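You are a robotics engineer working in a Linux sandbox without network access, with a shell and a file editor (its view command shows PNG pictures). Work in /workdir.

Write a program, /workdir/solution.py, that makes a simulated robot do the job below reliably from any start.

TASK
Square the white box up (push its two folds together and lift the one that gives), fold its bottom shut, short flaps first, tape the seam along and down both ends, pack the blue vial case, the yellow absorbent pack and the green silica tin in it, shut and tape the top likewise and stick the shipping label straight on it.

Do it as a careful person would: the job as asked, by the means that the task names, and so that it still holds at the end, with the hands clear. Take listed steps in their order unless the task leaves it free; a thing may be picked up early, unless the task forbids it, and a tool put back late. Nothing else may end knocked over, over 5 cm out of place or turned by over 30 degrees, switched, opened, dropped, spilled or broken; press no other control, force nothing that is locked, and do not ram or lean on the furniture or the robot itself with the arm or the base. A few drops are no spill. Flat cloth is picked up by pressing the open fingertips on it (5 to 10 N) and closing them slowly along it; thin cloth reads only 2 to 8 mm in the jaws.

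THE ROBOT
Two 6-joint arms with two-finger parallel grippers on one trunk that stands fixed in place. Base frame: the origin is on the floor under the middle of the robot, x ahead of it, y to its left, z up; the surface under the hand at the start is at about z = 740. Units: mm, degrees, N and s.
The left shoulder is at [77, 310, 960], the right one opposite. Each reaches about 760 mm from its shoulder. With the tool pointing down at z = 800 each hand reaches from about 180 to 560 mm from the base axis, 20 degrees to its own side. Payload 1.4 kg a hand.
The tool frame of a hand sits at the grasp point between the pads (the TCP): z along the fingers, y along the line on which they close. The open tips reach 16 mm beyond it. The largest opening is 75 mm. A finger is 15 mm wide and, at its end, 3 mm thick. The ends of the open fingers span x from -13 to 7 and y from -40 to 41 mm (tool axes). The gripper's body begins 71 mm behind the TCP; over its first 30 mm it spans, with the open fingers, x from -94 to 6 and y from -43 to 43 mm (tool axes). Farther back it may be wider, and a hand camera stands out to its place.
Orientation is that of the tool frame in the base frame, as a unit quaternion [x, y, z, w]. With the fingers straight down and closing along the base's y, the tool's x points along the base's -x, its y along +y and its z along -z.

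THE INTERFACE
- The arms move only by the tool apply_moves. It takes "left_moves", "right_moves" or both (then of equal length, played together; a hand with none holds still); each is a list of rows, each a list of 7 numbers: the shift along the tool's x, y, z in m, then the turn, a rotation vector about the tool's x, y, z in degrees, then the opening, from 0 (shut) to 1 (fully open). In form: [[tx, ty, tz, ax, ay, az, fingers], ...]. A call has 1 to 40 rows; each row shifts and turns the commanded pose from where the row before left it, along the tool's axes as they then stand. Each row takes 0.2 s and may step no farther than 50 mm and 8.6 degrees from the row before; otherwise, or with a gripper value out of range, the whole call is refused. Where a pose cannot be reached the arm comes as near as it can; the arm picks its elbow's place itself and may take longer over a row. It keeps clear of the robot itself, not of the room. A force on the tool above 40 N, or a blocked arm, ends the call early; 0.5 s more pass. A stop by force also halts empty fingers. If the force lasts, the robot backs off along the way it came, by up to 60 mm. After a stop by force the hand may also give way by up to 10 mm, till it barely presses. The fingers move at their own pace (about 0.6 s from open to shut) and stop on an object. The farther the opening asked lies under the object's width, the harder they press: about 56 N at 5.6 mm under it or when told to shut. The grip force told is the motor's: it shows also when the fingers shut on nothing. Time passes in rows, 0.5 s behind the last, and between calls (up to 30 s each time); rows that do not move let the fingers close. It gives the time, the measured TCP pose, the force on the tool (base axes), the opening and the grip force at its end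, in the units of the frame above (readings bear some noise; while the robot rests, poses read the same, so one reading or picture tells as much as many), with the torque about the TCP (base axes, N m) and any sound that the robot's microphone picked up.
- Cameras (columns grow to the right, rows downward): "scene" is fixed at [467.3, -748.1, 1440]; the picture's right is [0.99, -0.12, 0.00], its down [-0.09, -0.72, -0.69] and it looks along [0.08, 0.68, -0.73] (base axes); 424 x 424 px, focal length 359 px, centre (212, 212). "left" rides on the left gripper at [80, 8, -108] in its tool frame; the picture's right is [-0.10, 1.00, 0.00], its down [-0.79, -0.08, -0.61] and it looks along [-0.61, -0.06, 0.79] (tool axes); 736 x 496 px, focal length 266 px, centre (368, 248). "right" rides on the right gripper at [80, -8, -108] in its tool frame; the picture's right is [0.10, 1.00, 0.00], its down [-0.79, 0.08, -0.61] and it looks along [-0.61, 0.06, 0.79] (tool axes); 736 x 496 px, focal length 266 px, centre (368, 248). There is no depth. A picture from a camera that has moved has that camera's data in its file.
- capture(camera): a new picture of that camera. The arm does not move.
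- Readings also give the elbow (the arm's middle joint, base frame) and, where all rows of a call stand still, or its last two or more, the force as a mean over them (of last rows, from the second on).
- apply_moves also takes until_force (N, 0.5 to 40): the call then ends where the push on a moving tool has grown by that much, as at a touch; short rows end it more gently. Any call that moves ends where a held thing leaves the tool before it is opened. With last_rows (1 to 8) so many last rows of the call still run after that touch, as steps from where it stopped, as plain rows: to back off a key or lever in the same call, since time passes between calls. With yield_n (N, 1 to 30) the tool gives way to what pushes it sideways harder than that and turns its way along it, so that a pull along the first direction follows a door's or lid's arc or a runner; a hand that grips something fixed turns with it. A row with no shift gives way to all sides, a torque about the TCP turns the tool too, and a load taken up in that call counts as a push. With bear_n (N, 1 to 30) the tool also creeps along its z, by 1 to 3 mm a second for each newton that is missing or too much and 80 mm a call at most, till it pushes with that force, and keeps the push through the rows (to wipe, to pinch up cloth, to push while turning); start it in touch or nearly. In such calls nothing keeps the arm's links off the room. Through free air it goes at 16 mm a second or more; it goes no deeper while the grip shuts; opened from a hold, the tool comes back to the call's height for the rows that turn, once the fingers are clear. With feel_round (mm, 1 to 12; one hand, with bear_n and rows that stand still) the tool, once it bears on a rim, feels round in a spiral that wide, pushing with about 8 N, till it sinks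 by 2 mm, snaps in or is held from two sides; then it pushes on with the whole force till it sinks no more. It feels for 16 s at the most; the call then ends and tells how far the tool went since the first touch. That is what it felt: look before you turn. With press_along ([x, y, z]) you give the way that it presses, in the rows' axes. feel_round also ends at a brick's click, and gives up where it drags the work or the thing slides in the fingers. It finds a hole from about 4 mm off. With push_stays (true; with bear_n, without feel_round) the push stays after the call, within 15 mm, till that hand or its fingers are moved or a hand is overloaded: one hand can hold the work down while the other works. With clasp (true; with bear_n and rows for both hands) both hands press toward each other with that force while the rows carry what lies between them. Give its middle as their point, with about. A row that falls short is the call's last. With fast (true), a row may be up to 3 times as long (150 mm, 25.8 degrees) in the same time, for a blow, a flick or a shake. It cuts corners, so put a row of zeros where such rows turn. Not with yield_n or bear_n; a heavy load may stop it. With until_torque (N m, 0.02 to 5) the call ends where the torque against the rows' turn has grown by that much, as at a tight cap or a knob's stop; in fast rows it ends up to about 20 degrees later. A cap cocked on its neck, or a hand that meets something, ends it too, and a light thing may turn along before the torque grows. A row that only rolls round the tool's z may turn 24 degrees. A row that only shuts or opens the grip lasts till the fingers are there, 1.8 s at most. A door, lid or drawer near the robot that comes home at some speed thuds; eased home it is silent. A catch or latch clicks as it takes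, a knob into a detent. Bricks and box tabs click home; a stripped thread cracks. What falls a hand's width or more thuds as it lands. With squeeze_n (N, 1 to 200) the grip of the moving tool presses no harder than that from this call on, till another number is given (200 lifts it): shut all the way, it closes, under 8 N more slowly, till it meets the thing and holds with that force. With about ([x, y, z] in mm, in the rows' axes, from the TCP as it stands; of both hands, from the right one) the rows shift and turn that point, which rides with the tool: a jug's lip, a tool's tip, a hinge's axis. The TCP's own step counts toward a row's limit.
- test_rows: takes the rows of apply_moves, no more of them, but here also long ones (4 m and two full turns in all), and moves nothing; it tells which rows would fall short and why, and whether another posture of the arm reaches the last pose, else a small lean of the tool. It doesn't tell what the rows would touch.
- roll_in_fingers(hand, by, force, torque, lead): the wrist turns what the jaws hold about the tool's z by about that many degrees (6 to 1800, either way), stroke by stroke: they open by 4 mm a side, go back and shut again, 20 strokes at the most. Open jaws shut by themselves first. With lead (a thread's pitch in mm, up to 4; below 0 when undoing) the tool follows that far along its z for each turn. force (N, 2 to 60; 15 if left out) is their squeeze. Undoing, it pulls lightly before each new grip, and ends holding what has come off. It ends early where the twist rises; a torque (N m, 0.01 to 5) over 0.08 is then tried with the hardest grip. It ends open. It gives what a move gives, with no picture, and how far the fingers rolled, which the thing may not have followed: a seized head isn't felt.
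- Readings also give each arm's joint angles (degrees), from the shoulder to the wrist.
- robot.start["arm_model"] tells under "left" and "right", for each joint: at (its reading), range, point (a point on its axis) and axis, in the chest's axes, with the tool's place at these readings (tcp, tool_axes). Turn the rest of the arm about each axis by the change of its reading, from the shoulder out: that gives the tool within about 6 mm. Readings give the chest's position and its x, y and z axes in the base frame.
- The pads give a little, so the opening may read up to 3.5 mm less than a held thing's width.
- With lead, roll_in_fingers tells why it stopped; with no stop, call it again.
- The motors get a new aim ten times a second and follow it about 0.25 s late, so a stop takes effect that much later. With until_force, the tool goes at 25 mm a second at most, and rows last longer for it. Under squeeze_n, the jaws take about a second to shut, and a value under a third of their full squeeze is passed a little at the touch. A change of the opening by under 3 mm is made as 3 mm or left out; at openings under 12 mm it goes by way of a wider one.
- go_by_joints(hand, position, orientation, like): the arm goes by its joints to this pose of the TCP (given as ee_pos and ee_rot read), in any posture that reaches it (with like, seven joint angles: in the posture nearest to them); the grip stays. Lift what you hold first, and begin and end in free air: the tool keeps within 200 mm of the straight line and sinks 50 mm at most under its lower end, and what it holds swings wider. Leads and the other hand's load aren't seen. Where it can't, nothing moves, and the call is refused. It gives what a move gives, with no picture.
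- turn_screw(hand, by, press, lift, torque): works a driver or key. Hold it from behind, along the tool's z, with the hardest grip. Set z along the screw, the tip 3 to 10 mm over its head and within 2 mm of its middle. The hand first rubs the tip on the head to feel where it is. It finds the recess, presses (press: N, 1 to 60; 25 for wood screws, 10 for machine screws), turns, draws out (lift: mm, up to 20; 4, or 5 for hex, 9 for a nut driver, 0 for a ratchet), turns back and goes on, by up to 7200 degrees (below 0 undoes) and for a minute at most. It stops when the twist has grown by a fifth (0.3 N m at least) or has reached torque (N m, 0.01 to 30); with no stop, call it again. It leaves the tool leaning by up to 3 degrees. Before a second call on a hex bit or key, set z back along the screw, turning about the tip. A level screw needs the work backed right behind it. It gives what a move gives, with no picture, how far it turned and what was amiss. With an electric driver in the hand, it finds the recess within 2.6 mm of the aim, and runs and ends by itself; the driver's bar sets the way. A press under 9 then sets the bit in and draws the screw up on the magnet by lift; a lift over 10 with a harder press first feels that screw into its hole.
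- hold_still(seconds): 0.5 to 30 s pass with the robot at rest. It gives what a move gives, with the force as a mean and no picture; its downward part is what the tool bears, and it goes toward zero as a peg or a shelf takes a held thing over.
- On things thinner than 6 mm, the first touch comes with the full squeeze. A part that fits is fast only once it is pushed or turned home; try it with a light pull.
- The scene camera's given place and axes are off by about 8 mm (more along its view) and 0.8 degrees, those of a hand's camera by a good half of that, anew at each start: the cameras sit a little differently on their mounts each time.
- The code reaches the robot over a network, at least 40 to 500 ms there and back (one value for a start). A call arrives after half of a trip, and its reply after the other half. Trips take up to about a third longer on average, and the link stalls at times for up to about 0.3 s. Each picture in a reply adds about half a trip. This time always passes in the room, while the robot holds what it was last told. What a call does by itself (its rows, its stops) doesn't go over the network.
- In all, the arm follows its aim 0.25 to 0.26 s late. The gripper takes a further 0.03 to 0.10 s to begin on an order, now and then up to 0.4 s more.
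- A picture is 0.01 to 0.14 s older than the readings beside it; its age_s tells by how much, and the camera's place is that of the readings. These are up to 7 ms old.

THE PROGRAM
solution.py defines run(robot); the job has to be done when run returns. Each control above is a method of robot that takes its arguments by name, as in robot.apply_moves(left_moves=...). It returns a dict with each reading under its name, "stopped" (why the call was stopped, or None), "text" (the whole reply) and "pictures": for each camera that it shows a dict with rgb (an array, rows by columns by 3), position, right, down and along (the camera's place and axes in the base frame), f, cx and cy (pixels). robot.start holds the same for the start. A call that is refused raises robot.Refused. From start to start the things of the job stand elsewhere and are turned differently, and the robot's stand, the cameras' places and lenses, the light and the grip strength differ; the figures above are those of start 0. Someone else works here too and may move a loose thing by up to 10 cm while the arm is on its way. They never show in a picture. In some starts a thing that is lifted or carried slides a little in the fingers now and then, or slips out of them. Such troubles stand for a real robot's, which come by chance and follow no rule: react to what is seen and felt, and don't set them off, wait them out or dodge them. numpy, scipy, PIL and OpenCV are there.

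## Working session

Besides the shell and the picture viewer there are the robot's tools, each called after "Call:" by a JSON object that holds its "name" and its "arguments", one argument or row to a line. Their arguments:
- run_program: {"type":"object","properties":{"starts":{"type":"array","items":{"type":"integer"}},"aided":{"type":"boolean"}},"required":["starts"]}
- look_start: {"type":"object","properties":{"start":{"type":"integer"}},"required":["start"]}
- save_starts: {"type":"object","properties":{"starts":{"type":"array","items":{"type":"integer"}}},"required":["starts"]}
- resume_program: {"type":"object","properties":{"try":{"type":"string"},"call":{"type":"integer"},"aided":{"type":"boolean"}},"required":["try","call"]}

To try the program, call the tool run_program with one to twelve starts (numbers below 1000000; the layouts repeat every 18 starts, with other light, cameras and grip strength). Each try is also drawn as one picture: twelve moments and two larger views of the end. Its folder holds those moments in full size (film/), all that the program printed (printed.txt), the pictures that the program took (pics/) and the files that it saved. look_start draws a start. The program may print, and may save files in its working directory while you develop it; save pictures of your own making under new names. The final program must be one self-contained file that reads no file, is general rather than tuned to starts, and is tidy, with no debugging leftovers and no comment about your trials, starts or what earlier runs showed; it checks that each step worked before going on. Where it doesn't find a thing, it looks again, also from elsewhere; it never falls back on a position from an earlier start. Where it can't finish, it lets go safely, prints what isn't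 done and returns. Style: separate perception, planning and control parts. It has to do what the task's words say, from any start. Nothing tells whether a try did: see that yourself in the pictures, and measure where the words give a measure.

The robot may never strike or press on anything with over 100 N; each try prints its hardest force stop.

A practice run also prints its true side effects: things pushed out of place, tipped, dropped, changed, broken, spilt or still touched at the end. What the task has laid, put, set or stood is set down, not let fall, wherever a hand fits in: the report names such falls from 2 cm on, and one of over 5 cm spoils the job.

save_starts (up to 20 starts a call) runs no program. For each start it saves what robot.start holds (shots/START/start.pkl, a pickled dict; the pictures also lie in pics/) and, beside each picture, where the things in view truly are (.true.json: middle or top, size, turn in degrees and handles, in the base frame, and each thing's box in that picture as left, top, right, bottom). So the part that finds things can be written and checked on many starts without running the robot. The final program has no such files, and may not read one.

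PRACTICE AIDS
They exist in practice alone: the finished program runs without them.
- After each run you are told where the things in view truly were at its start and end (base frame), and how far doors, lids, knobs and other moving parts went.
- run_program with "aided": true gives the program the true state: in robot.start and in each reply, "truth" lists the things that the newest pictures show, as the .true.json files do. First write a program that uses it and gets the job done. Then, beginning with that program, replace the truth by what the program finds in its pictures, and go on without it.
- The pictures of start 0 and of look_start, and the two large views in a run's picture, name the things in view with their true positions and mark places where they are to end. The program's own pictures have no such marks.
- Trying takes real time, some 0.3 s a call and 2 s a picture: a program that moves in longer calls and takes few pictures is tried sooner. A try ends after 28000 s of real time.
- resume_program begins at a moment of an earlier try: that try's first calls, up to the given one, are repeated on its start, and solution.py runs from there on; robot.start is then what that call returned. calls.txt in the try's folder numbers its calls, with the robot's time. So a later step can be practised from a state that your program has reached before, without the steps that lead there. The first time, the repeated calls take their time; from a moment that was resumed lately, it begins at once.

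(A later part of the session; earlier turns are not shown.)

```bash
cd /workdir && cat src/e_planning3.py
```

```text
# --- the recipes ----------------------------------------------------------------------

X, Y = EYE[0], EYE[1]
END_WALL = HALF_LENGTH + HALF_CARD
REST = {hand: Aim(tool_at(hand, mirrored(hand, (-10, -25, 125, 45, 10, 0))), 1.0) for hand in HANDS}


def touch(frame, point, R, into, force=0.0, grip=0.0, down=0.0):
    """The fingertips at a point of a frame, leading with the corner that meets the surface first."""
    x, y, _ = np.tanh(4 * into @ R)
    at = vec(9 * x - 3, 3 * y * (grip == 0), 16)
    return Aim(frame @ placing(at, vec(*point), R), grip, frame.R @ into * force - UP * down, at)


def turning(hand, a, b):
    """Aims from one to another that turn the tool the way its joints can go."""
    start, end = joints_at(hand, a.tool), joints_at(hand, b.tool)
    return [b._replace(tool=Frame(a.tool.toward(b.tool, share).p, tool_at(hand, start + (end - start) * share).R))
            for share in (0.25, 0.5, 0.75, 1)]


def both(aim_of):
    return {hand: aim_of(hand, SIDE[hand]) for hand in HANDS}


def way(start, goal, bow):
    """Places from a start to a goal, on a line that may bow toward the robot or away."""
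    return [start.toward(goal, share).shifted(X * bow * sin(180 * share)) for share in (0.25, 0.5, 0.75, 1)]


@recipe(tilt=(0, 14, 40), apart=(60, 110, 150), near=(-40, 10, 60), bow=(-60, 0, 60))
def dragging(flat, goal, tilt, apart, near, bow):
    """Two fingertips on top of the flat box slide it over the table."""
    def press(place, height, force=0, toward=None):
        def aim(hand, side):
            point = vec(-near, apart * side, 11 + height)
            aim = touch(Frame(), place @ point, leaning(-25 * side, tilt, -25 * side), -UP, force)
            drag = (toward or place) @ point - place @ point
            return aim._replace(push=aim.push + drag / (np.linalg.norm(drag) + 1) * force * 0.6)
        return both(aim)

    script, places = Script(), [flat.place, *way(flat.place, goal, bow)]
    script.add("ready", flat.model, **press(flat.place, 45))
    for force in (0, 5):
        script.add("take", flat.model, **press(flat.place, 0, force))
    for place, toward in zip(places, [*places[1:], goal]):
        script.add("shift", flat.at(place).model, **press(place, 0, 5, toward))
    for height in (0, 45):
        script.add("leave", **press(goal, height))
    return script


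@recipe(left_toward=(-110, -50, -10), left_tilt=(20, 45, 70), right_toward=(10, 55, 120), right_tilt=(20, 42, 70),
        left_roll=(-100, 0, 100), right_roll=(-100, 0, 100), follow=(0, 0.5, 1), near=(-25, 0, 25),
        up=(-15, 10, 30), bow=(-60, 0, 60))
def shifting(carton, goal, left_toward, left_tilt, right_toward, right_tilt, left_roll, right_roll,
             follow, near, up, bow):
    """Two fingertips, one on each end wall, slide the box over the table."""
    lean = {"left": (left_toward, left_tilt, left_toward + left_roll),
            "right": (right_toward, right_tilt, right_toward + right_roll)}

    def hold(place, gap, force=0, raised=0):
        middle = (carton.place.yaw + goal.yaw) / 2
        turn = rot_z(follow * (place.yaw - middle) + (middle - 90) / 2 - place.yaw)
        point = vec(0, near, carton.attitude.p[2] + up + raised) - X * up * sin(carton.lean) * sin(carton.tip)
        return both(lambda hand, side: touch(place, point + X * side * (END_WALL + gap),
                                             turn @ leaning(*lean[hand]), -side * X, force))

    script = Script()
    script.add("ready", carton.solid, **hold(carton.place, 28, raised=10))
    script.add("take", carton.solid, **hold(carton.place, 0))
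    for place in (carton.place, *way(carton.place, goal, bow)):
        script.add("shift", carton.at(place).solid, **hold(place, 0, 8))
    for gap in (0, 25):
        script.add("leave", carton.at(goal).solid, **hold(goal, gap, raised=gap / 3))
    return script


SLACK, UPPER_LAYER = 8.0, 10.2


def lying(angle):
    """The place of the box in that of the flat box, when its short walls have come up by an angle."""
    return level(0, 75 - HALF_WIDTH * cos(angle), 90, 0)


@recipe(station=((450, 500, 560), (-260, -100, 100), (-25, 0, 25)),
        left_toward=(-115, -90, -50), left_tilt=(20, 28, 36), right_lean=(15, 18, 26), right_forward=(5, 14, 30))
def opening(box, height, left_toward, left_tilt, right_lean, right_forward):
    """One open finger of the right hand pushes its fold toward the other and carries it up by friction.

    It takes the walls well past square, so that they spring back to about square. The fold gives
    only if that finger is on the upper layer alone and the left hand's on the lower one.
    """
    start = 0 if box.name == FLAT else 90 - box.lean
    floor = (box.place @ lying(start).inverse if start else box.place) @ Frame(Y * SLACK)

    def raised_to(angle):
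        return Carton(BOX, floor @ lying(angle), tip=90, lean=90 - angle)

    def stop(force=0, down=6, back=0, raised=0):
        point = (0, 185 + back, raised + 6 * sin(left_tilt))
        return touch(floor, point, leaning(left_toward, left_tilt), -Y, force, down=down)

    def finger(angle, gap, z, push=ZERO):
        R, tip = axes((tan(right_forward), tan(right_lean), -1), (-1, 0.15, 0)), vec(6, -FULL_OPENING / 2, 16)
        point = vec(0, -35 - 150 * cos(angle) - gap, 150 * sin(angle) + z)
        return Aim(floor @ placing(tip, point, R), 1.0, floor.R @ push, tip)

    def fold(angle, force, raised=0):
        return finger(angle, 0, 3.5 + raised, vec(0, cos(angle), -sin(angle)) * force)

    script, away = Script(), SLACK + 14
    script.add("ready", box.model, left=stop(0, 0, 0, 35), right=finger(start, away, 40))
    script.add("sound", box.model, left=stop(0, 0), right=finger(start, away, min(height, 1)))
    script.add("sound", left=stop(), right=finger(start, away, min(height, 1), -4 * UP))
    for gap, force in ((12, 0), (-6, 0), (0, 10 * (start < 15))):
        script.add("take", left=stop(force), right=finger(start, gap, height, Y * force))
    for angle, force in ((9, 12), (9, 28), (16, 22), (28, 14), (45, 9), (60, 8), (75, 8), (90, 8)):
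        if angle > start:
            script.add("lift" if angle < 50 else "raise", left=stop(force * cos(angle)), right=fold(angle, force))
    script.add("clear", raised_to(90).model, left=stop(0, 0, 8, 0))
    script.add("clear", raised_to(90).model, left=stop(0, 0, 20, 40))
    script.add("rest", raised_to(135).model, left=REST["left"])
    for angle, force, raised in ((105, 7, 0), (120, 6, 0), (132, 5, 0), (141, 5, 0), (128, 4, 0), (112, 2, 0),
                                 (96, 0, 0), (84, 0, 12), (84, 0, 40)):
        script.add("over", right=fold(angle, force, raised))
    script.result = raised_to(85)
    return script.then(standing_up(script.result, y=np.clip(script.result.place.p[1], -100, 60)))


def but_short_flaps(model):
    return model._replace(blocks=[b for k, b in enumerate(model.blocks) if k not in (1, 4)])


@recipe(station=((470, 510, 570), (-170, -20, 130), (65, 90, 115)),
        x=(380, 402, 470), y=(-170, -10, 130), yaw=(62, 90, 118), pitch=(7, 15, 22), last=(14, 19, 27),
        lift=(25, 45, 70), up=(-8, 6, 25), deep=(17, 23, 34))
def standing_up(carton, x, y, yaw, pitch, last, lift, up, deep):
    """Both hands pinch the short flaps that face the robot and turn that end up.

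    The wrists cannot turn all the way, so the flaps swing in a light grip for the last part.
    """
    grasp = axes((0, sin(pitch), -cos(pitch)), Y)

    def pinch(box, grip, back=0, raised=0, turn=0):
        return both(lambda hand, side: Aim(box.frame.raised(raised) @ Frame(
            (side * HALF_LENGTH - up * sin(box.lean), -up * cos(box.lean), SHORT_HINGE + FLAP - deep + back), rot_x(turn) @ grasp), grip))

    def tipped(tip):
        box = replace(carton, lean=0.0, tip=tip)
        shift = HALF_WIDTH * (1 - cos(tip)) + box.depth * sin(tip)
        return box.at(level(x, y, yaw) @ Frame(Y * shift))

    script = Script()
    script.add("ready", carton.solid, **pinch(carton, 0.6, 68, 15))
    script.add("take", carton.solid, **pinch(carton, 0.6, 55))
    script.add("take", but_short_flaps(carton.solid), False, **pinch(carton, 0.6))
    for share in np.linspace(0, 1, 7):
        box = replace(carton, lean=0.0, tip=90 + (last - 90) * share,
                      place=carton.place.toward(tipped(last).place, share))
        height = lift + (18 - lift) * share
        script.add("turn", box.at(box.place.raised(height)).solid, **pinch(box, 0, raised=height))
    script.add("rest", **pinch(tipped(last), 0, raised=1))
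    for tip in np.linspace(last, 0, 3)[1:]:
        script.add("swing", tipped(tip).solid, **pinch(tipped(tip), 0, raised=-1, turn=tip - last))
    script.add("leave", tipped(0).solid, **pinch(tipped(0), 0.5, 68, turn=-last - 15))
    script.result = tipped(0)
    return script.then(folding_short(tipped(0)))


def flap_touch(top, outward, hinge, R, angle, out=HALF_CARD, radius=57, along=ZERO):
    """A fingertip on the outside of a flap that is folded in by an angle."""
    up, normal = UP * cos(angle) - outward * sin(angle), outward * cos(angle) + UP * sin(angle)
    return touch(top, hinge + along + up * radius + normal * out, R, -normal)


@recipe(station=((380, 425, 470), (-170, -10, 130), (62, 90, 118)), forward=(2, 8, 16), near=(-25, -8, 20))
def folding_short(carton, forward, near):
    """Each short flap is pushed deep into the box, so that it springs back to about level."""
    def at(left, right, **how):
        def aim(hand, side):
            angle, tilt = left if hand == "left" else right
            R = axes((-side * tan(tilt), -tan(forward), -1), side * X)
            return flap_touch(carton.top, side * X, vec(side * HALF_LENGTH, near, SHORT_HINGE - LID), R, angle, **how)
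        return both(aim)

    script = Script()
    bare = but_short_flaps(carton.model)
    script.add("ready", carton.model, **at((0, 32), (0, 32), out=28, radius=105))
    script.add("take", carton.model, **at((0, 32), (0, 32), out=22))
    for angle in (0, 25, 50, 75, 100, 130):
        script.add("fold", bare, **at((angle, 32), (angle, 32)))
    deep, aside = ((145, 20), (160, 8), (172, 7), (160, 8), (145, 20), (130, 35)), (130, 35)
    for stage in deep:
        script.add("deep", bare, **at(stage, aside))
    for stage in deep:
        script.add("deep", bare, **at(aside, stage))
    for angle in (100, 60):
        script.add("leave", bare, **at((angle, 32), (angle, 32)))
    script.add("leave", bare, **at((30, 32), (30, 32), radius=110))
    return script


TAPING_STATION = ((420, 490, 540), (-170, -60, 60), (118, 134, 152))


@recipe(station=TAPING_STATION, right_along=(-60, 0, 40), right_slant=(-0.1, 0.3, 0.9), right_tilt=(28, 38, 52),
        left_along=(-10, 15, 70), left_slant=(0.05, 0.15, 0.6), left_tilt=(42, 55, 68))
def folding_long(carton, right_along, right_slant, right_tilt, left_along, left_slant, left_tilt):
    """Both long flaps are pushed a little past level."""
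    def at(angle, **how):
        def one(outward, along, z):
            return flap_touch(carton.top, outward, outward * HALF_WIDTH + UP * (LONG_HINGE - LID), axes(z, Y),
                              angle, along=X * along, **how)
        return {"right": one(Y, right_along, (right_slant, -sin(right_tilt), -cos(right_tilt))),
                "left": one(-Y, left_along, (-sin(left_tilt), left_slant, -cos(left_tilt)))}

    def folded(angle):
        return replace(carton, flaps=(90.0, 90.0, angle, angle)).solid

    script = Script()
    script.add("ready", carton.model, **at(0, out=25, radius=105))
    script.add("take", carton.model, **at(0, out=22, radius=55))
    for angle in (0, 25, 50, 75, 90):
        script.add("fold", folded(angle), **at(angle, radius=55))
    script.add("fold", **at(107, radius=55))
    for angle in (80, 50):
        script.add("leave", **at(angle, radius=55))
    script.add("leave", folded(45), **at(25, out=10, radius=85))
    return script


@recipe(station=TAPING_STATION, hold_along=(55, 70, 90), hold_tilt=(35, 52, 65), brace_along=(-30, 45, 62),
        brace_toward=(100, 130, 150), brace_tilt=(35, 62, 76), brace_grip=(0.6, 0.8, 1), flip=[0, 180])
def taping(carton, gun, grasp, hold_along, hold_tilt, brace_along, brace_toward, brace_tilt, brace_grip, flip):
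    """The left hand holds the flaps shut, then steadies the box; the right one rolls the tape on."""
    script, top, box = Script(), carton.top, replace(carton, flaps=SHUT).solid
    wall = END_WALL + ROLLER_RADIUS

    def roll(name, along, height, lean, push=ZERO, **left):
        R = axes(Y, (-sin(lean), 0, -cos(lean)))
        place = top @ placing(ROLLER, vec(along, 0, height), R)
        aim = Aim(place @ grasp, 0.0, top.R @ push, grasp.inverse @ ROLLER)
        script.add(name, box, carried=gun.at(place).model, right=aim, **left)

    def hold(height, force=0):
        return touch(top, (hold_along, 0, height), axes((-sin(hold_tilt), 0, -cos(hold_tilt)), X), -UP, force, 1.0)

    def brace(height, force=0):
        across = -66 + brace_grip * FULL_OPENING / 2 * abs(cos(brace_toward))
        return touch(top, (brace_along, across, height), leaning(brace_toward, brace_tilt, brace_toward + flip),
                     -UP, force, brace_grip)

    roll("ready", -wall - 40, -25, -20, left=hold(75))
    for height, force in ((0, 0), (0, 15)):
        script.add("hold", box, left=hold(height, force))
    for along, height, force in ((-wall - 15, -50, 0), (-wall, -50, 0), (-wall, -50, 6), (-wall, 0, 6)):
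        roll("start", along, height, -20, X * force)
    for angle in (30, 60, 90):
        roll("start", -END_WALL - ROLLER_RADIUS * cos(angle), ROLLER_RADIUS * sin(angle), -20 + angle * 5 / 9,
             6 * (X * cos(angle) - UP * sin(angle)))
    roll("start", hold_along - 90, ROLLER_RADIUS, 30, -7 * UP)
    for aim in (hold(0), hold(35), *turning("left", hold(35), brace(35)), brace(0), brace(0, 22)):
        roll("brace", hold_along - 90, ROLLER_RADIUS, 30, -7 * UP, left=aim)
    for along, lean in ((40, 30), (80, 38)):
        roll("finish", along, ROLLER_RADIUS, lean, -7 * UP)
    for angle in (0, 30, 60, 90):
        roll("finish", END_WALL + ROLLER_RADIUS * sin(angle), ROLLER_RADIUS * cos(angle), 50 + angle / 9,
             -7 * (X * sin(angle) + UP * cos(angle)))
    roll("finish", wall, -52, 60, -7 * X)
    roll("cut", wall, -52, 30, -4 * X)
    roll("leave", wall + 20, -52, 30)
    roll("leave", wall + 20, 45, 30, left=brace(0))
    script.add("leave", box, left=brace(35))
    return script


@recipe(station=((385, 440, 490), (-170, -10, 130), (62, 90, 118)),
        x=(440, 495, 540), y=(-170, -10, 130), yaw=(65, 90, 115), cant=(8, 12, 15), roll=(12, 25, 42), up=(30, 42, 48))
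def laying_down(carton, x, y, yaw, cant, roll, up):
    """The open fingertips clasp the end walls and turn the open end from below toward the robot."""
    fin = vec(0, -cos(roll), -sin(roll))

    def clasp(box, gap, force=0):
        return both(lambda hand, side: touch(
            box.frame, (side * (END_WALL + gap), -up, 0),
            axes(-side * X * cos(cant) - fin * sin(cant), -fin), -side * X, force, 1.0))

    script, lying = Script(), replace(carton, place=level(x, y, yaw), tip=90.0)
    script.add("ready", carton.solid, **clasp(carton, 25))
    for force in (0, 15):
        script.add("take", carton.solid, **clasp(carton, 0, force))
    for share in np.linspace(0, 1, 7):
        box = replace(carton, place=carton.place.toward(lying.place, share).raised(14), tip=180 - 90 * share)
        script.add("turn", box.solid, **clasp(box, 0, 15))
    for gap, force in ((0, 15), (0, 0), (25, 0)):
        script.add("leave", lying.solid, **clasp(lying, gap, force))
    script.result = lying
    return script.then(standing_up(lying, x=420, y=y))


def grasp_of(point, tilt, flipped=False, turn=0.0):
    """The tool in a thing's frame, pointing down and along its x."""
    return Frame(ZERO, rot_z(turn)) @ Frame(point, axes((sin(tilt), 0, -cos(tilt)), X if flipped else -X))


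# The gun can be picked up as it lies only with the near grasp, and worked only with the other.
NEAR_GRASP = grasp_of((-99.5, HANDLE[1], 21), 20)
WORKING_GRASP = grasp_of((-85.5, HANDLE[1], 21), 15, flipped=True)


def add_taking(script, thing, hand, grasp, opening, lift):
    tool = thing.place @ grasp
    script.add("ready", thing.model, **{hand: Aim(tool.backed(75), opening), OTHER[hand]: REST[OTHER[hand]]})
    script.add("take", thing.model, **{hand: Aim(tool, opening)})
    script.add("lift", **{hand: Aim(tool.raised(lift), 0.0)})
    script.grasp = grasp


def moving(thing, hand, grasp, goal, opening, lift):
    script = Script()
    add_taking(script, thing, hand, grasp, opening, lift)
    for place in way(thing.place.raised(lift), goal.raised(lift), 0):
        script.add("carry", carried=thing.at(place).model, **{hand: Aim(place @ grasp, 0.0)})
    script.add("put", **{hand: Aim(goal @ grasp, 0.0)})
    for back in (0, 75):
        script.add("leave", thing.at(goal).model, **{hand: Aim((goal @ grasp).backed(back), opening)})
    script.result = thing.at(goal)
    return script


def item_grasp(item, tilt, ahead, flipped, end, spin):
    height = ITEM_SIZE[item.name][2]
    if item.name == TIN:
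        return grasp_of((0, 0, height - 12), tilt, flipped, spin - item.place.yaw)
    return grasp_of((ahead, 0, height - 10), tilt, flipped, end)


@recipe(tilt=(0, 15, 40), spin=(-100, 0, 100), turn=(-90, 0, 90), lift=(12, 20, 120), end=[0, 180], flipped=[False, True])
def setting_aside(item, hand, spot, tilt, spin, turn, lift, end, flipped):
    grasp = item_grasp(item, tilt, 0, flipped, end, spin)
    return moving(item, hand, grasp, level(*spot[:2], item.place.yaw + turn), 1.0, lift)


@recipe(x=(400, 520, 640), y=(-560, -420, -250), yaw=(30, 62, 100), lift=(15, 25, 60))
def parking_gun(gun, x, y, yaw, lift):
    """The gun is laid down at an angle at which the working grasp is within reach."""
    script = moving(gun, "right", NEAR_GRASP, level(x, y, yaw), 0.7, lift)
    script.update({"next " + name: run for name, run in taking_gun(script.result).items()})
    return script


@recipe(lift=(25, 50, 60))
def returning_gun(gun, home, lift):
    return moving(gun, "right", NEAR_GRASP, home, 0.7, lift)


@recipe()
def taking_gun(gun):
    script = Script()
    add_taking(script, gun, "right", WORKING_GRASP, 0.7, 60)
    return script


FLOOR = HALF_CARD - SHORT_HINGE


@recipe(station=((360, 420, 480), (-170, 0, 150), (55, 90, 125)),
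        tilt=(0, 10, 30), ahead=(-10, 5, 26), along=(-12, 0, 12), cant=(4, 12, 16), spin=(-100, 0, 100),
        end=[0, 180], flipped=[False, True])
def packing(carton, item, hand, across, base, tilt, ahead, along, cant, spin, end, flipped):
    """An item goes in lengthwise, canted so that the hand stays in the middle of the box."""
    script, size = Script(), ITEM_SIZE[item.name]
    grasp = item_grasp(item, tilt, ahead, flipped, end, spin)
    add_taking(script, item, hand, grasp, 1.0, 60)
    heading = spin - item.place.yaw if item.name == TIN else end
    slant = np.sign(across) * cant
    R = rot_x(slant) @ rot_z(90 + 90 * SIDE[hand] - heading)
    inside = carton.frame @ Frame((along, across, FLOOR + base + size[1] / 2 * sin(cant)), R)
    out = carton.frame.R @ vec(0, -across, LONG_HINGE + FLAP + 20 - FLOOR - base)
    loose = (size[1] + 7) / FULL_OPENING
    for name, share, grip in (("above", 1, 0), ("lower", 0.6, 0), ("lower", 0.3, 0), ("lower", 0, 0),
                              ("leave", 0.1, loose), ("leave", 0.6, loose), ("leave", 1, loose)):
        script.add(name, carton.model, False, **{hand: Aim(inside.shifted(out * share) @ grasp, grip or size[1] / 75)})
    script.result = item.at(carton.frame @ level(along, across, 0, FLOOR + base))
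    return script
```

```bash
cd /workdir && cat src/f_control.py src/c_models.py
```

```text
# ======================================================================================
# Control
# ======================================================================================

# What a hand carries: the thing as it lay, the tool's frame in that of the thing, and its weight.
Load = namedtuple("Load", "thing grasp weight")


class Arms:
    """Moves both arms by true poses of their tools, allowing for their soft, offset joints."""

    def __init__(self, robot):
        self.robot, self.reply = robot, robot.start
        self.offsets = {hand: np.zeros(6) for hand in HANDS}
        self.load = dict.fromkeys(HANDS)
        self.aim = {hand: Aim(self.tool(hand), 1.0) for hand in HANDS}
        self.told = {hand: tool_at(hand, self.readings(hand)) for hand in HANDS}
        self.heard = ""

    # --- readings ---

    def readings(self, hand):
        j, side = self.reply[hand + "_joint angles"], -SIDE[hand]
        return vec(side * j[0], j[1], j[3], j[4], side * (j[5] - 90), side * j[6])

    def joints(self, hand):
        return self.readings(hand) + self.offsets[hand]

    def tool(self, hand):
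        return tool_at(hand, self.joints(hand))

    def width(self, hand):
        return self.reply[hand + "_grip_width"]

    def pushing(self, hand, at=FINGERTIP):
        """The force that the hand exerts, judged by how far its joints give."""
        give = np.radians(joints_at(hand, self.told[hand]) - self.readings(hand))
        trust = 1 / vec(1.2, 1.2, 1.2, 0.1, 0.1, 0.08)
        levers = jacobian(hand, self.joints(hand), self.tool(hand) @ at).T
        return np.linalg.lstsq(levers * trust[:, None], JOINT_STIFFNESS * give * trust, rcond=None)[0]

    def shape(self, hand, q=None, grip=None):
        q = self.joints(hand) if q is None else q
        shape = arm_shape(hand, q, self.width(hand) / FULL_OPENING if grip is None else grip)
        if self.load[hand]:
            thing, grasp, _ = self.load[hand]
            shape = balls(shape, carried(tool_at(hand, q) @ grasp.inverse, bulk(thing.form)))
        return shape

    def recalibrate(self, offsets):
        self.offsets = offsets
        for hand in HANDS:
            q = joints_at(hand, self.told[hand]) + offsets[hand]
            self.aim[hand] = Aim(tool_at(hand, q), self.aim[hand].grip)

    def anchor(self, hand):
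        """Makes the robot's own idea of the commanded pose the same as the one kept here."""
        told = self.told[hand]
        self._take(self.robot.go_by_joints(
            hand=hand, position=told.p.tolist(), like=list(self.reply[hand + "_joint angles"]),
            orientation=Rotation.from_matrix(told.R).as_quat().tolist()))

    # --- moves ---

    def move(self, step=30.0, turn=6.0, squeeze=None, touch=None, **ways):
        """Leads each named hand straight through its aims, in step with the other one.

        With touch, the move ends at a push of that many newtons; the result tells whether it did.
        """
        ways = {hand: [as_aim(aim) for aim in (way if isinstance(way, list) else [way])]
                for hand, way in ways.items()}
        tracks = {hand: [self.aim[hand]] for hand in ways}
        for k in range(max(map(len, ways.values()))):
            legs = {hand: (tracks[hand][-1], way[min(k, len(way) - 1)]) for hand, way in ways.items()}
            count = max(rows_needed(a, b, step, turn) for a, b in legs.values())
            for hand, (a, b) in legs.items():
                tracks[hand] += [between(a, b, (i + 1) / count) for i in range(count)]
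        options = {"squeeze_n": squeeze, "until_force": touch}
        stopped = self._play({hand: track[1:] for hand, track in tracks.items()},
                             {name: value for name, value in options.items() if value})
        if stopped and not touch:
            raise Trouble("a move was stopped: " + stopped)
        return bool(stopped)

    def follow(self, poses, step=6.0, turn=3.0, **how):
        """Goes through the poses of a script."""
        ways = {hand: [self.aim[hand]] for hand in HANDS if any(hand in pose.aims for pose in poses)}
        for pose, (hand, way) in product(poses, ways.items()):
            way.append(pose.aims.get(hand, way[-1]))
        return self.move(step, turn, **how, **{hand: way[1:] for hand, way in ways.items()})

    def grip(self, squeeze=200, **grips):
        self.move(squeeze=squeeze, **{hand: [self.aim[hand]._replace(grip=grip)] * 2
                                      for hand, grip in grips.items()})

    def travel(self, blocks, **goals):
        """Takes each named hand to its aim through free air."""
        goals = {hand: as_aim(goal) for hand, goal in goals.items()}
        goals = {hand: between(self.aim[hand], goal, 1.0) for hand, goal in goals.items()}
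        routes = self._routes(blocks, goals)
        for stage in [routes] if self._fit_together(routes, goals) else [[r] for r in routes]:
            count = max(len(way) for _, way in stage)
            self.move(step=45, turn=7.5, **{
                hand: [Aim(tool_at(hand, way[min(k, len(way) - 1)]), goals[hand].grip)
                       for k in range(count)] for hand, way in stage})

    def _routes(self, blocks, goals):
        """The ways of the hands, in an order in which they can be gone one after the other."""
        failure = None
        for order in (list(goals), list(goals)[::-1])[:len(goals)]:
            at, routes = {hand: joints_at(hand, self.aim[hand].tool) for hand in HANDS}, []
            try:
                for hand in order:
                    goal, other = joints_at(hand, goals[hand].tool), OTHER[hand]
                    if joint_margin(goal) < 0:
                        raise Trouble(f"the {hand} hand cannot reach its goal")
                    grip = goals[hand].grip
                    route = Route(hand, lambda q: self.shape(hand, q, grip), blocks,
                                  self.shape(other, at[other]), at[hand], goal)
                    if route.ends[1][1] < -3:
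                        raise Trouble(f"the {hand} hand has no room at its goal")
                    way = route.find()
                    routes.append((hand, np.vstack([joint_line(a, b, 6) for a, b in zip(way, way[1:])])))
                    at[hand] = goal
                return routes
            except Trouble as trouble:
                failure = trouble
        raise failure

    def _fit_together(self, routes, goals):
        if len(routes) < 2:
            return True
        apart = [gap_between(*(self.shape(hand, way[min(k, len(way) - 1)], goals[hand].grip)
                               for hand, way in routes))
                 for k in range(max(len(way) for _, way in routes))]
        return min(apart) >= min(2 * TRAVEL_GAP, apart[0], apart[-1])

    def _command(self, hand, aim):
        """The pose to tell the robot so that the tool is at its aim and pushes as it should."""
        q = joints_at(hand, aim.tool)
        torque = jacobian(hand, q, aim.tool @ aim.at).T @ aim.push
        if self.load[hand]:
            _, grasp, weight = self.load[hand]
            torque += jacobian(hand, q, (aim.tool @ grasp.inverse).p)[2] * weight
        q = q - self.offsets[hand] + np.degrees(torque / JOINT_STIFFNESS)
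        if joint_margin(q) < 0:
            raise Trouble(f"the {hand} hand cannot reach {aim.tool.p.round()}")
        return tool_at(hand, q)

    def _play(self, tracks, options):
        commands = {hand: [self.told[hand]] + [self._command(hand, aim) for aim in track]
                    for hand, track in tracks.items()}
        count = len(next(iter(tracks.values())))
        for first in range(0, count, 40):
            part = range(first, min(first + 40, count))
            rows = {hand + "_moves": [row(*commands[hand][k:k + 2], tracks[hand][k].grip) for k in part]
                    for hand in tracks}
            self._take(self.robot.apply_moves(**rows, **options))
            for hand in tracks:
                self.aim[hand], self.told[hand] = tracks[hand][part[-1]], commands[hand][part[-1] + 1]
                if self.reply["stopped"]:
                    self.aim[hand] = Aim(self.tool(hand), self.aim[hand].grip)
                    self.told[hand] = tool_at(hand, self.readings(hand))
            if self.reply["stopped"]:
                break
        return self.reply["stopped"]

    def _take(self, reply):
        self.reply = reply
        self.heard += str(reply.get("heard") or "")


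def as_aim(goal):
    return goal if isinstance(goal, Aim) else Aim(goal)


def rows_needed(a, b, step, turn):
    distance, angle = a.tool.apart(b.tool)
    return int(max(1, np.ceil(max(distance / step, angle / turn, np.linalg.norm(b.push - a.push) / 3))))


def between(a, b, share):
    return Aim(a.tool.toward(b.tool, share), a.grip if b.grip is None else b.grip,
               a.push + (b.push - a.push) * share, a.at + (b.at - a.at) * share)


def row(before, after, grip):
    change = before.inverse @ after
    return [*(change.p / 1000).tolist(), *turn_of(change.R).tolist(), float(grip)]


class Model(namedtuple("Model", "edges tangents skin colours blocks")):
    """What a thing looks like: points on its edges and on its coloured skin, and its bulk."""

    def at(self, frame):
        return Model(frame @ self.edges, self.tangents @ frame.R.T, frame @ self.skin, self.colours,
                     [Block(frame @ b.frame, b.half) for b in self.blocks])


def joined(*models):
    arrays = [np.concatenate(group) for group in list(zip(*models))[:4]]
    return Model(*arrays, [b for model in models for b in model.blocks])


def spread(half, spacing):
    count = max(1, round(2 * half / spacing))
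    return ((np.arange(count) + 0.5) / count * 2 - 1) * half


def cuboid(size, colour, centre=ZERO, spacing=12.0):
    """A cuboid, or a plate if one side of it is nought."""
    half = np.asarray(size, float) / 2
    edges, tangents, skin = [], [], []
    for k in range(3):
        i, j = (k + 1) % 3, (k + 2) % 3
        if half[k]:
            for a, b in set(product((-half[i], half[i]), (-half[j], half[j]))):
                along = spread(half[k], spacing)[:, None] * EYE[k]
                edges += list(along + a * EYE[i] + b * EYE[j])
                tangents += [EYE[k]] * len(along)
        if half[i] and half[j]:
            grid = product({-half[k], half[k]}, spread(half[i], spacing * 1.5), spread(half[j], spacing * 1.5))
            skin += [c * EYE[k] + a * EYE[i] + b * EYE[j] for c, a, b in grid]
    model = Model(np.array(edges), np.array(tangents), np.array(skin), np.full(len(skin), colour),
                  [block(ZERO, size)])
    return model.at(Frame(centre))


def drum(radius, height, colour, centre=ZERO, hollow=0.0):
    """An upright cylinder, or a disc if it has no height."""
    angles = np.linspace(0, 360, int(radius * 0.8), endpoint=False)
    ring = np.column_stack([cos(angles), sin(angles), 0 * angles])
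    top, rims = UP * height / 2, {-height / 2, height / 2}
    skin = np.vstack([ring * (radius - 5) + top, ring * (hollow + 5) + top, ring * radius])
    side = radius * 2 * cos(45)
    model = Model(np.vstack([ring * radius + UP * z for z in rims]), np.vstack([np.cross(UP, ring)] * len(rims)),
                  skin, np.full(len(skin), colour),
                  [block(ZERO, (side, side, height), rot_z(a)) for a in (0, 30, 60)])
    return model.at(Frame(centre))


def outline(corners, spacing=10.0):
    """Edges alone, from pairs of corners."""
    runs = [line(a, b, spacing) for a, b in corners]
    tangents = [np.tile(unit(run[-1] - run[0]), (len(run), 1)) for run in runs]
    return Model(np.vstack(runs), np.vstack(tangents), np.zeros((0, 3)), np.array([], str), [])


def skin_of(model):
    return model._replace(edges=model.edges[:0], tangents=model.tangents[:0])


def fingers_model():
    """The outline of the open fingers as their own camera sees it, in the tool's axes."""
    edges = vec(((3.3, 3.6, 16), (7.7, 6.2, -16)), ((7.7, 6.7, -18), (7.7, 17.6, -43)),
                ((-11.3, 1.2, 16), (-31.3, 0.5, -17)), ((3.7, 1.4, 18), (-8.3, 1.2, 18)))
    edges = edges + vec(0, FULL_OPENING / 2, 0)
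    return outline([*edges, *(edges * vec(1, -1, 1))], 3)


# --- things that lie on the table; their frames are on it -----------------------------

CASE, PACK, TIN = "blue vial case", "yellow absorbent pack", "green silica tin"
GUN, FEEDER, LEAFLET, FLAT, BOX = "tape gun", "label feeder", "leaflet", "flat box", "box"
ITEM_SIZE = {CASE: vec(85, 50, 38), PACK: vec(90, 52, 30), TIN: vec(48, 48, 36)}
LOOSE = (*ITEM_SIZE, GUN, FEEDER)
LABEL_SIZE, LABEL_PLACE = vec(114, 76, 0), vec(-25.7, 0, 75.5)
ROLLER, ROLLER_RADIUS, HANDLE = vec(104.5, -59.5, 29), 12.0, vec(-125, -27.5, 29)


def flat_box_model():
    """Its x lies along the folds, and the fold that gives is at y = -185."""
    corners = []
    for side in (-1, 1):
        corners += [((126.8 * side, -178, 13), (126.8 * side, 28, 13)),
                    ((123 * side, 43, 12.7), (123 * side, 178, 7.8)),
                    ((58 * side, -183.5, 13), (120 * side, -183.5, 13)),
                    ((56 * side, 182.7, 7.8), (118 * side, 182.7, 7.8))]
    return joined(outline(corners), skin_of(cuboid((246, 366, 0), "white", (0, 0, 7), 14)))


def gun_model():
    """The gun lies on its side, with its x from the handle toward the roller."""
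    return joined(cuboid((129, 22, 28), "red", HANDLE, 9), drum(ROLLER_RADIUS, 48, "dark", ROLLER),
                  drum(54, 48, "orange", (0, 0, 30), hollow=38), drum(38, 0, "red", (0, 0, 54)))


MODELS = {
    CASE: cuboid(ITEM_SIZE[CASE], "blue", (0, 0, 19), 7),
    PACK: cuboid(ITEM_SIZE[PACK], "yellow", (0, 0, 15), 7),
    TIN: drum(24, 36, "green", (0, 0, 18)),
    GUN: gun_model(),
    FEEDER: joined(cuboid((107, 118, 73), "dark", (4.7, 0, 36.5)), cuboid(LABEL_SIZE, "white", LABEL_PLACE, 6)),
    LEAFLET: cuboid((297, 420, 0), "grey", spacing=20).at(placing((-148.5, 0, 0), ZERO, rot_y(-63))),
    FLAT: flat_box_model(),
}


@dataclass(frozen=True)
class Thing:
    name: str
    place: Frame

    @property
    def form(self):
        return MODELS[self.name]

    @cached_property
    def model(self):
        return self.form.at(self.place)

    def at(self, place):
        return replace(self, place=place)


# --- the box, once it is open ---------------------------------------------------------

HALF_LENGTH, HALF_WIDTH, FLAP, HALF_CARD = 112.0, 77.0, 75.0, 2.0
SHORT_HINGE, LONG_HINGE, LID = 47.0, 51.0, 53.0
WALL_PLATES = [cuboid((2 * HALF_WIDTH, 0, 2 * SHORT_HINGE), "grey"), cuboid((2 * HALF_LENGTH, 0, 2 * LONG_HINGE), "grey")]
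FLAP_PLATES = [cuboid((2 * half - 8, 0, FLAP), "grey", UP * FLAP / 2) for half in (HALF_WIDTH, HALF_LENGTH)]
UPRIGHT, SHUT = (0.0, 0.0, 0.0, 0.0), (90.0, 90.0, 90.0, 90.0)


@lru_cache(maxsize=256)
def carton_form(lean, flaps, bottom_shut):
    across = vec(sin(lean), cos(lean), 0)
    walls = (((HALF_LENGTH, 0, 0), -90 - lean, 0), ((-HALF_LENGTH, 0, 0), 90 - lean, 0),
             (across * HALF_WIDTH, 0, 1), (-across * HALF_WIDTH, 180, 1))
    parts = []
    for (middle, yaw, kind), angle in zip(walls, flaps):
        wall, hinge = Frame(middle, rot_z(yaw)), UP * (SHORT_HINGE, LONG_HINGE)[kind]
        parts += [WALL_PLATES[kind].at(wall), FLAP_PLATES[kind].at(wall @ Frame(hinge, rot_x(angle))),
                  FLAP_PLATES[kind].at(wall @ Frame(-hinge, rot_x(180 - 90 * bottom_shut)))]
    return joined(*parts)


@dataclass(frozen=True)
class Carton(Thing):
    """The box. Its x runs along its length to the left and its z to the end that is worked on.

    place: the frame on the table under its middle, with x along the box
    tip: 0 with that end up, 90 with it toward the robot, 180 with it down
    lean: how far the walls are out of square
    flaps: how far that end's left, right, near and far flaps are folded in
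    """
    tip: float = 0.0
    lean: float = 0.0
    flaps: tuple = UPRIGHT
    bottom_shut: bool = False

    @property
    def depth(self):
        """How far the end that points down lies from the middle."""
        return LID if self.bottom_shut and self.tip < 90 else LONG_HINGE + FLAP

    @cached_property
    def attitude(self):
        half_width = HALF_CARD + HALF_WIDTH * cos(self.lean)
        return Frame(UP * (half_width * abs(sin(self.tip)) + self.depth * abs(cos(self.tip))), rot_x(-self.tip))

    @property
    def frame(self):
        return self.place @ self.attitude

    @property
    def top(self):
        """The frame in the middle of the shut flaps of a standing box."""
        return self.frame @ Frame(UP * LID)

    @property
    def form(self):
        return carton_form(self.lean, self.flaps, self.bottom_shut).at(self.attitude)

    @property
    def solid(self):
        """The model with the room between the walls filled."""
        inside = 2 * vec(HALF_LENGTH - HALF_WIDTH * abs(sin(self.lean)), HALF_WIDTH * cos(self.lean), SHORT_HINGE)
        return self.model._replace(blocks=[*self.model.blocks, Block(self.frame, inside / 2)])
```

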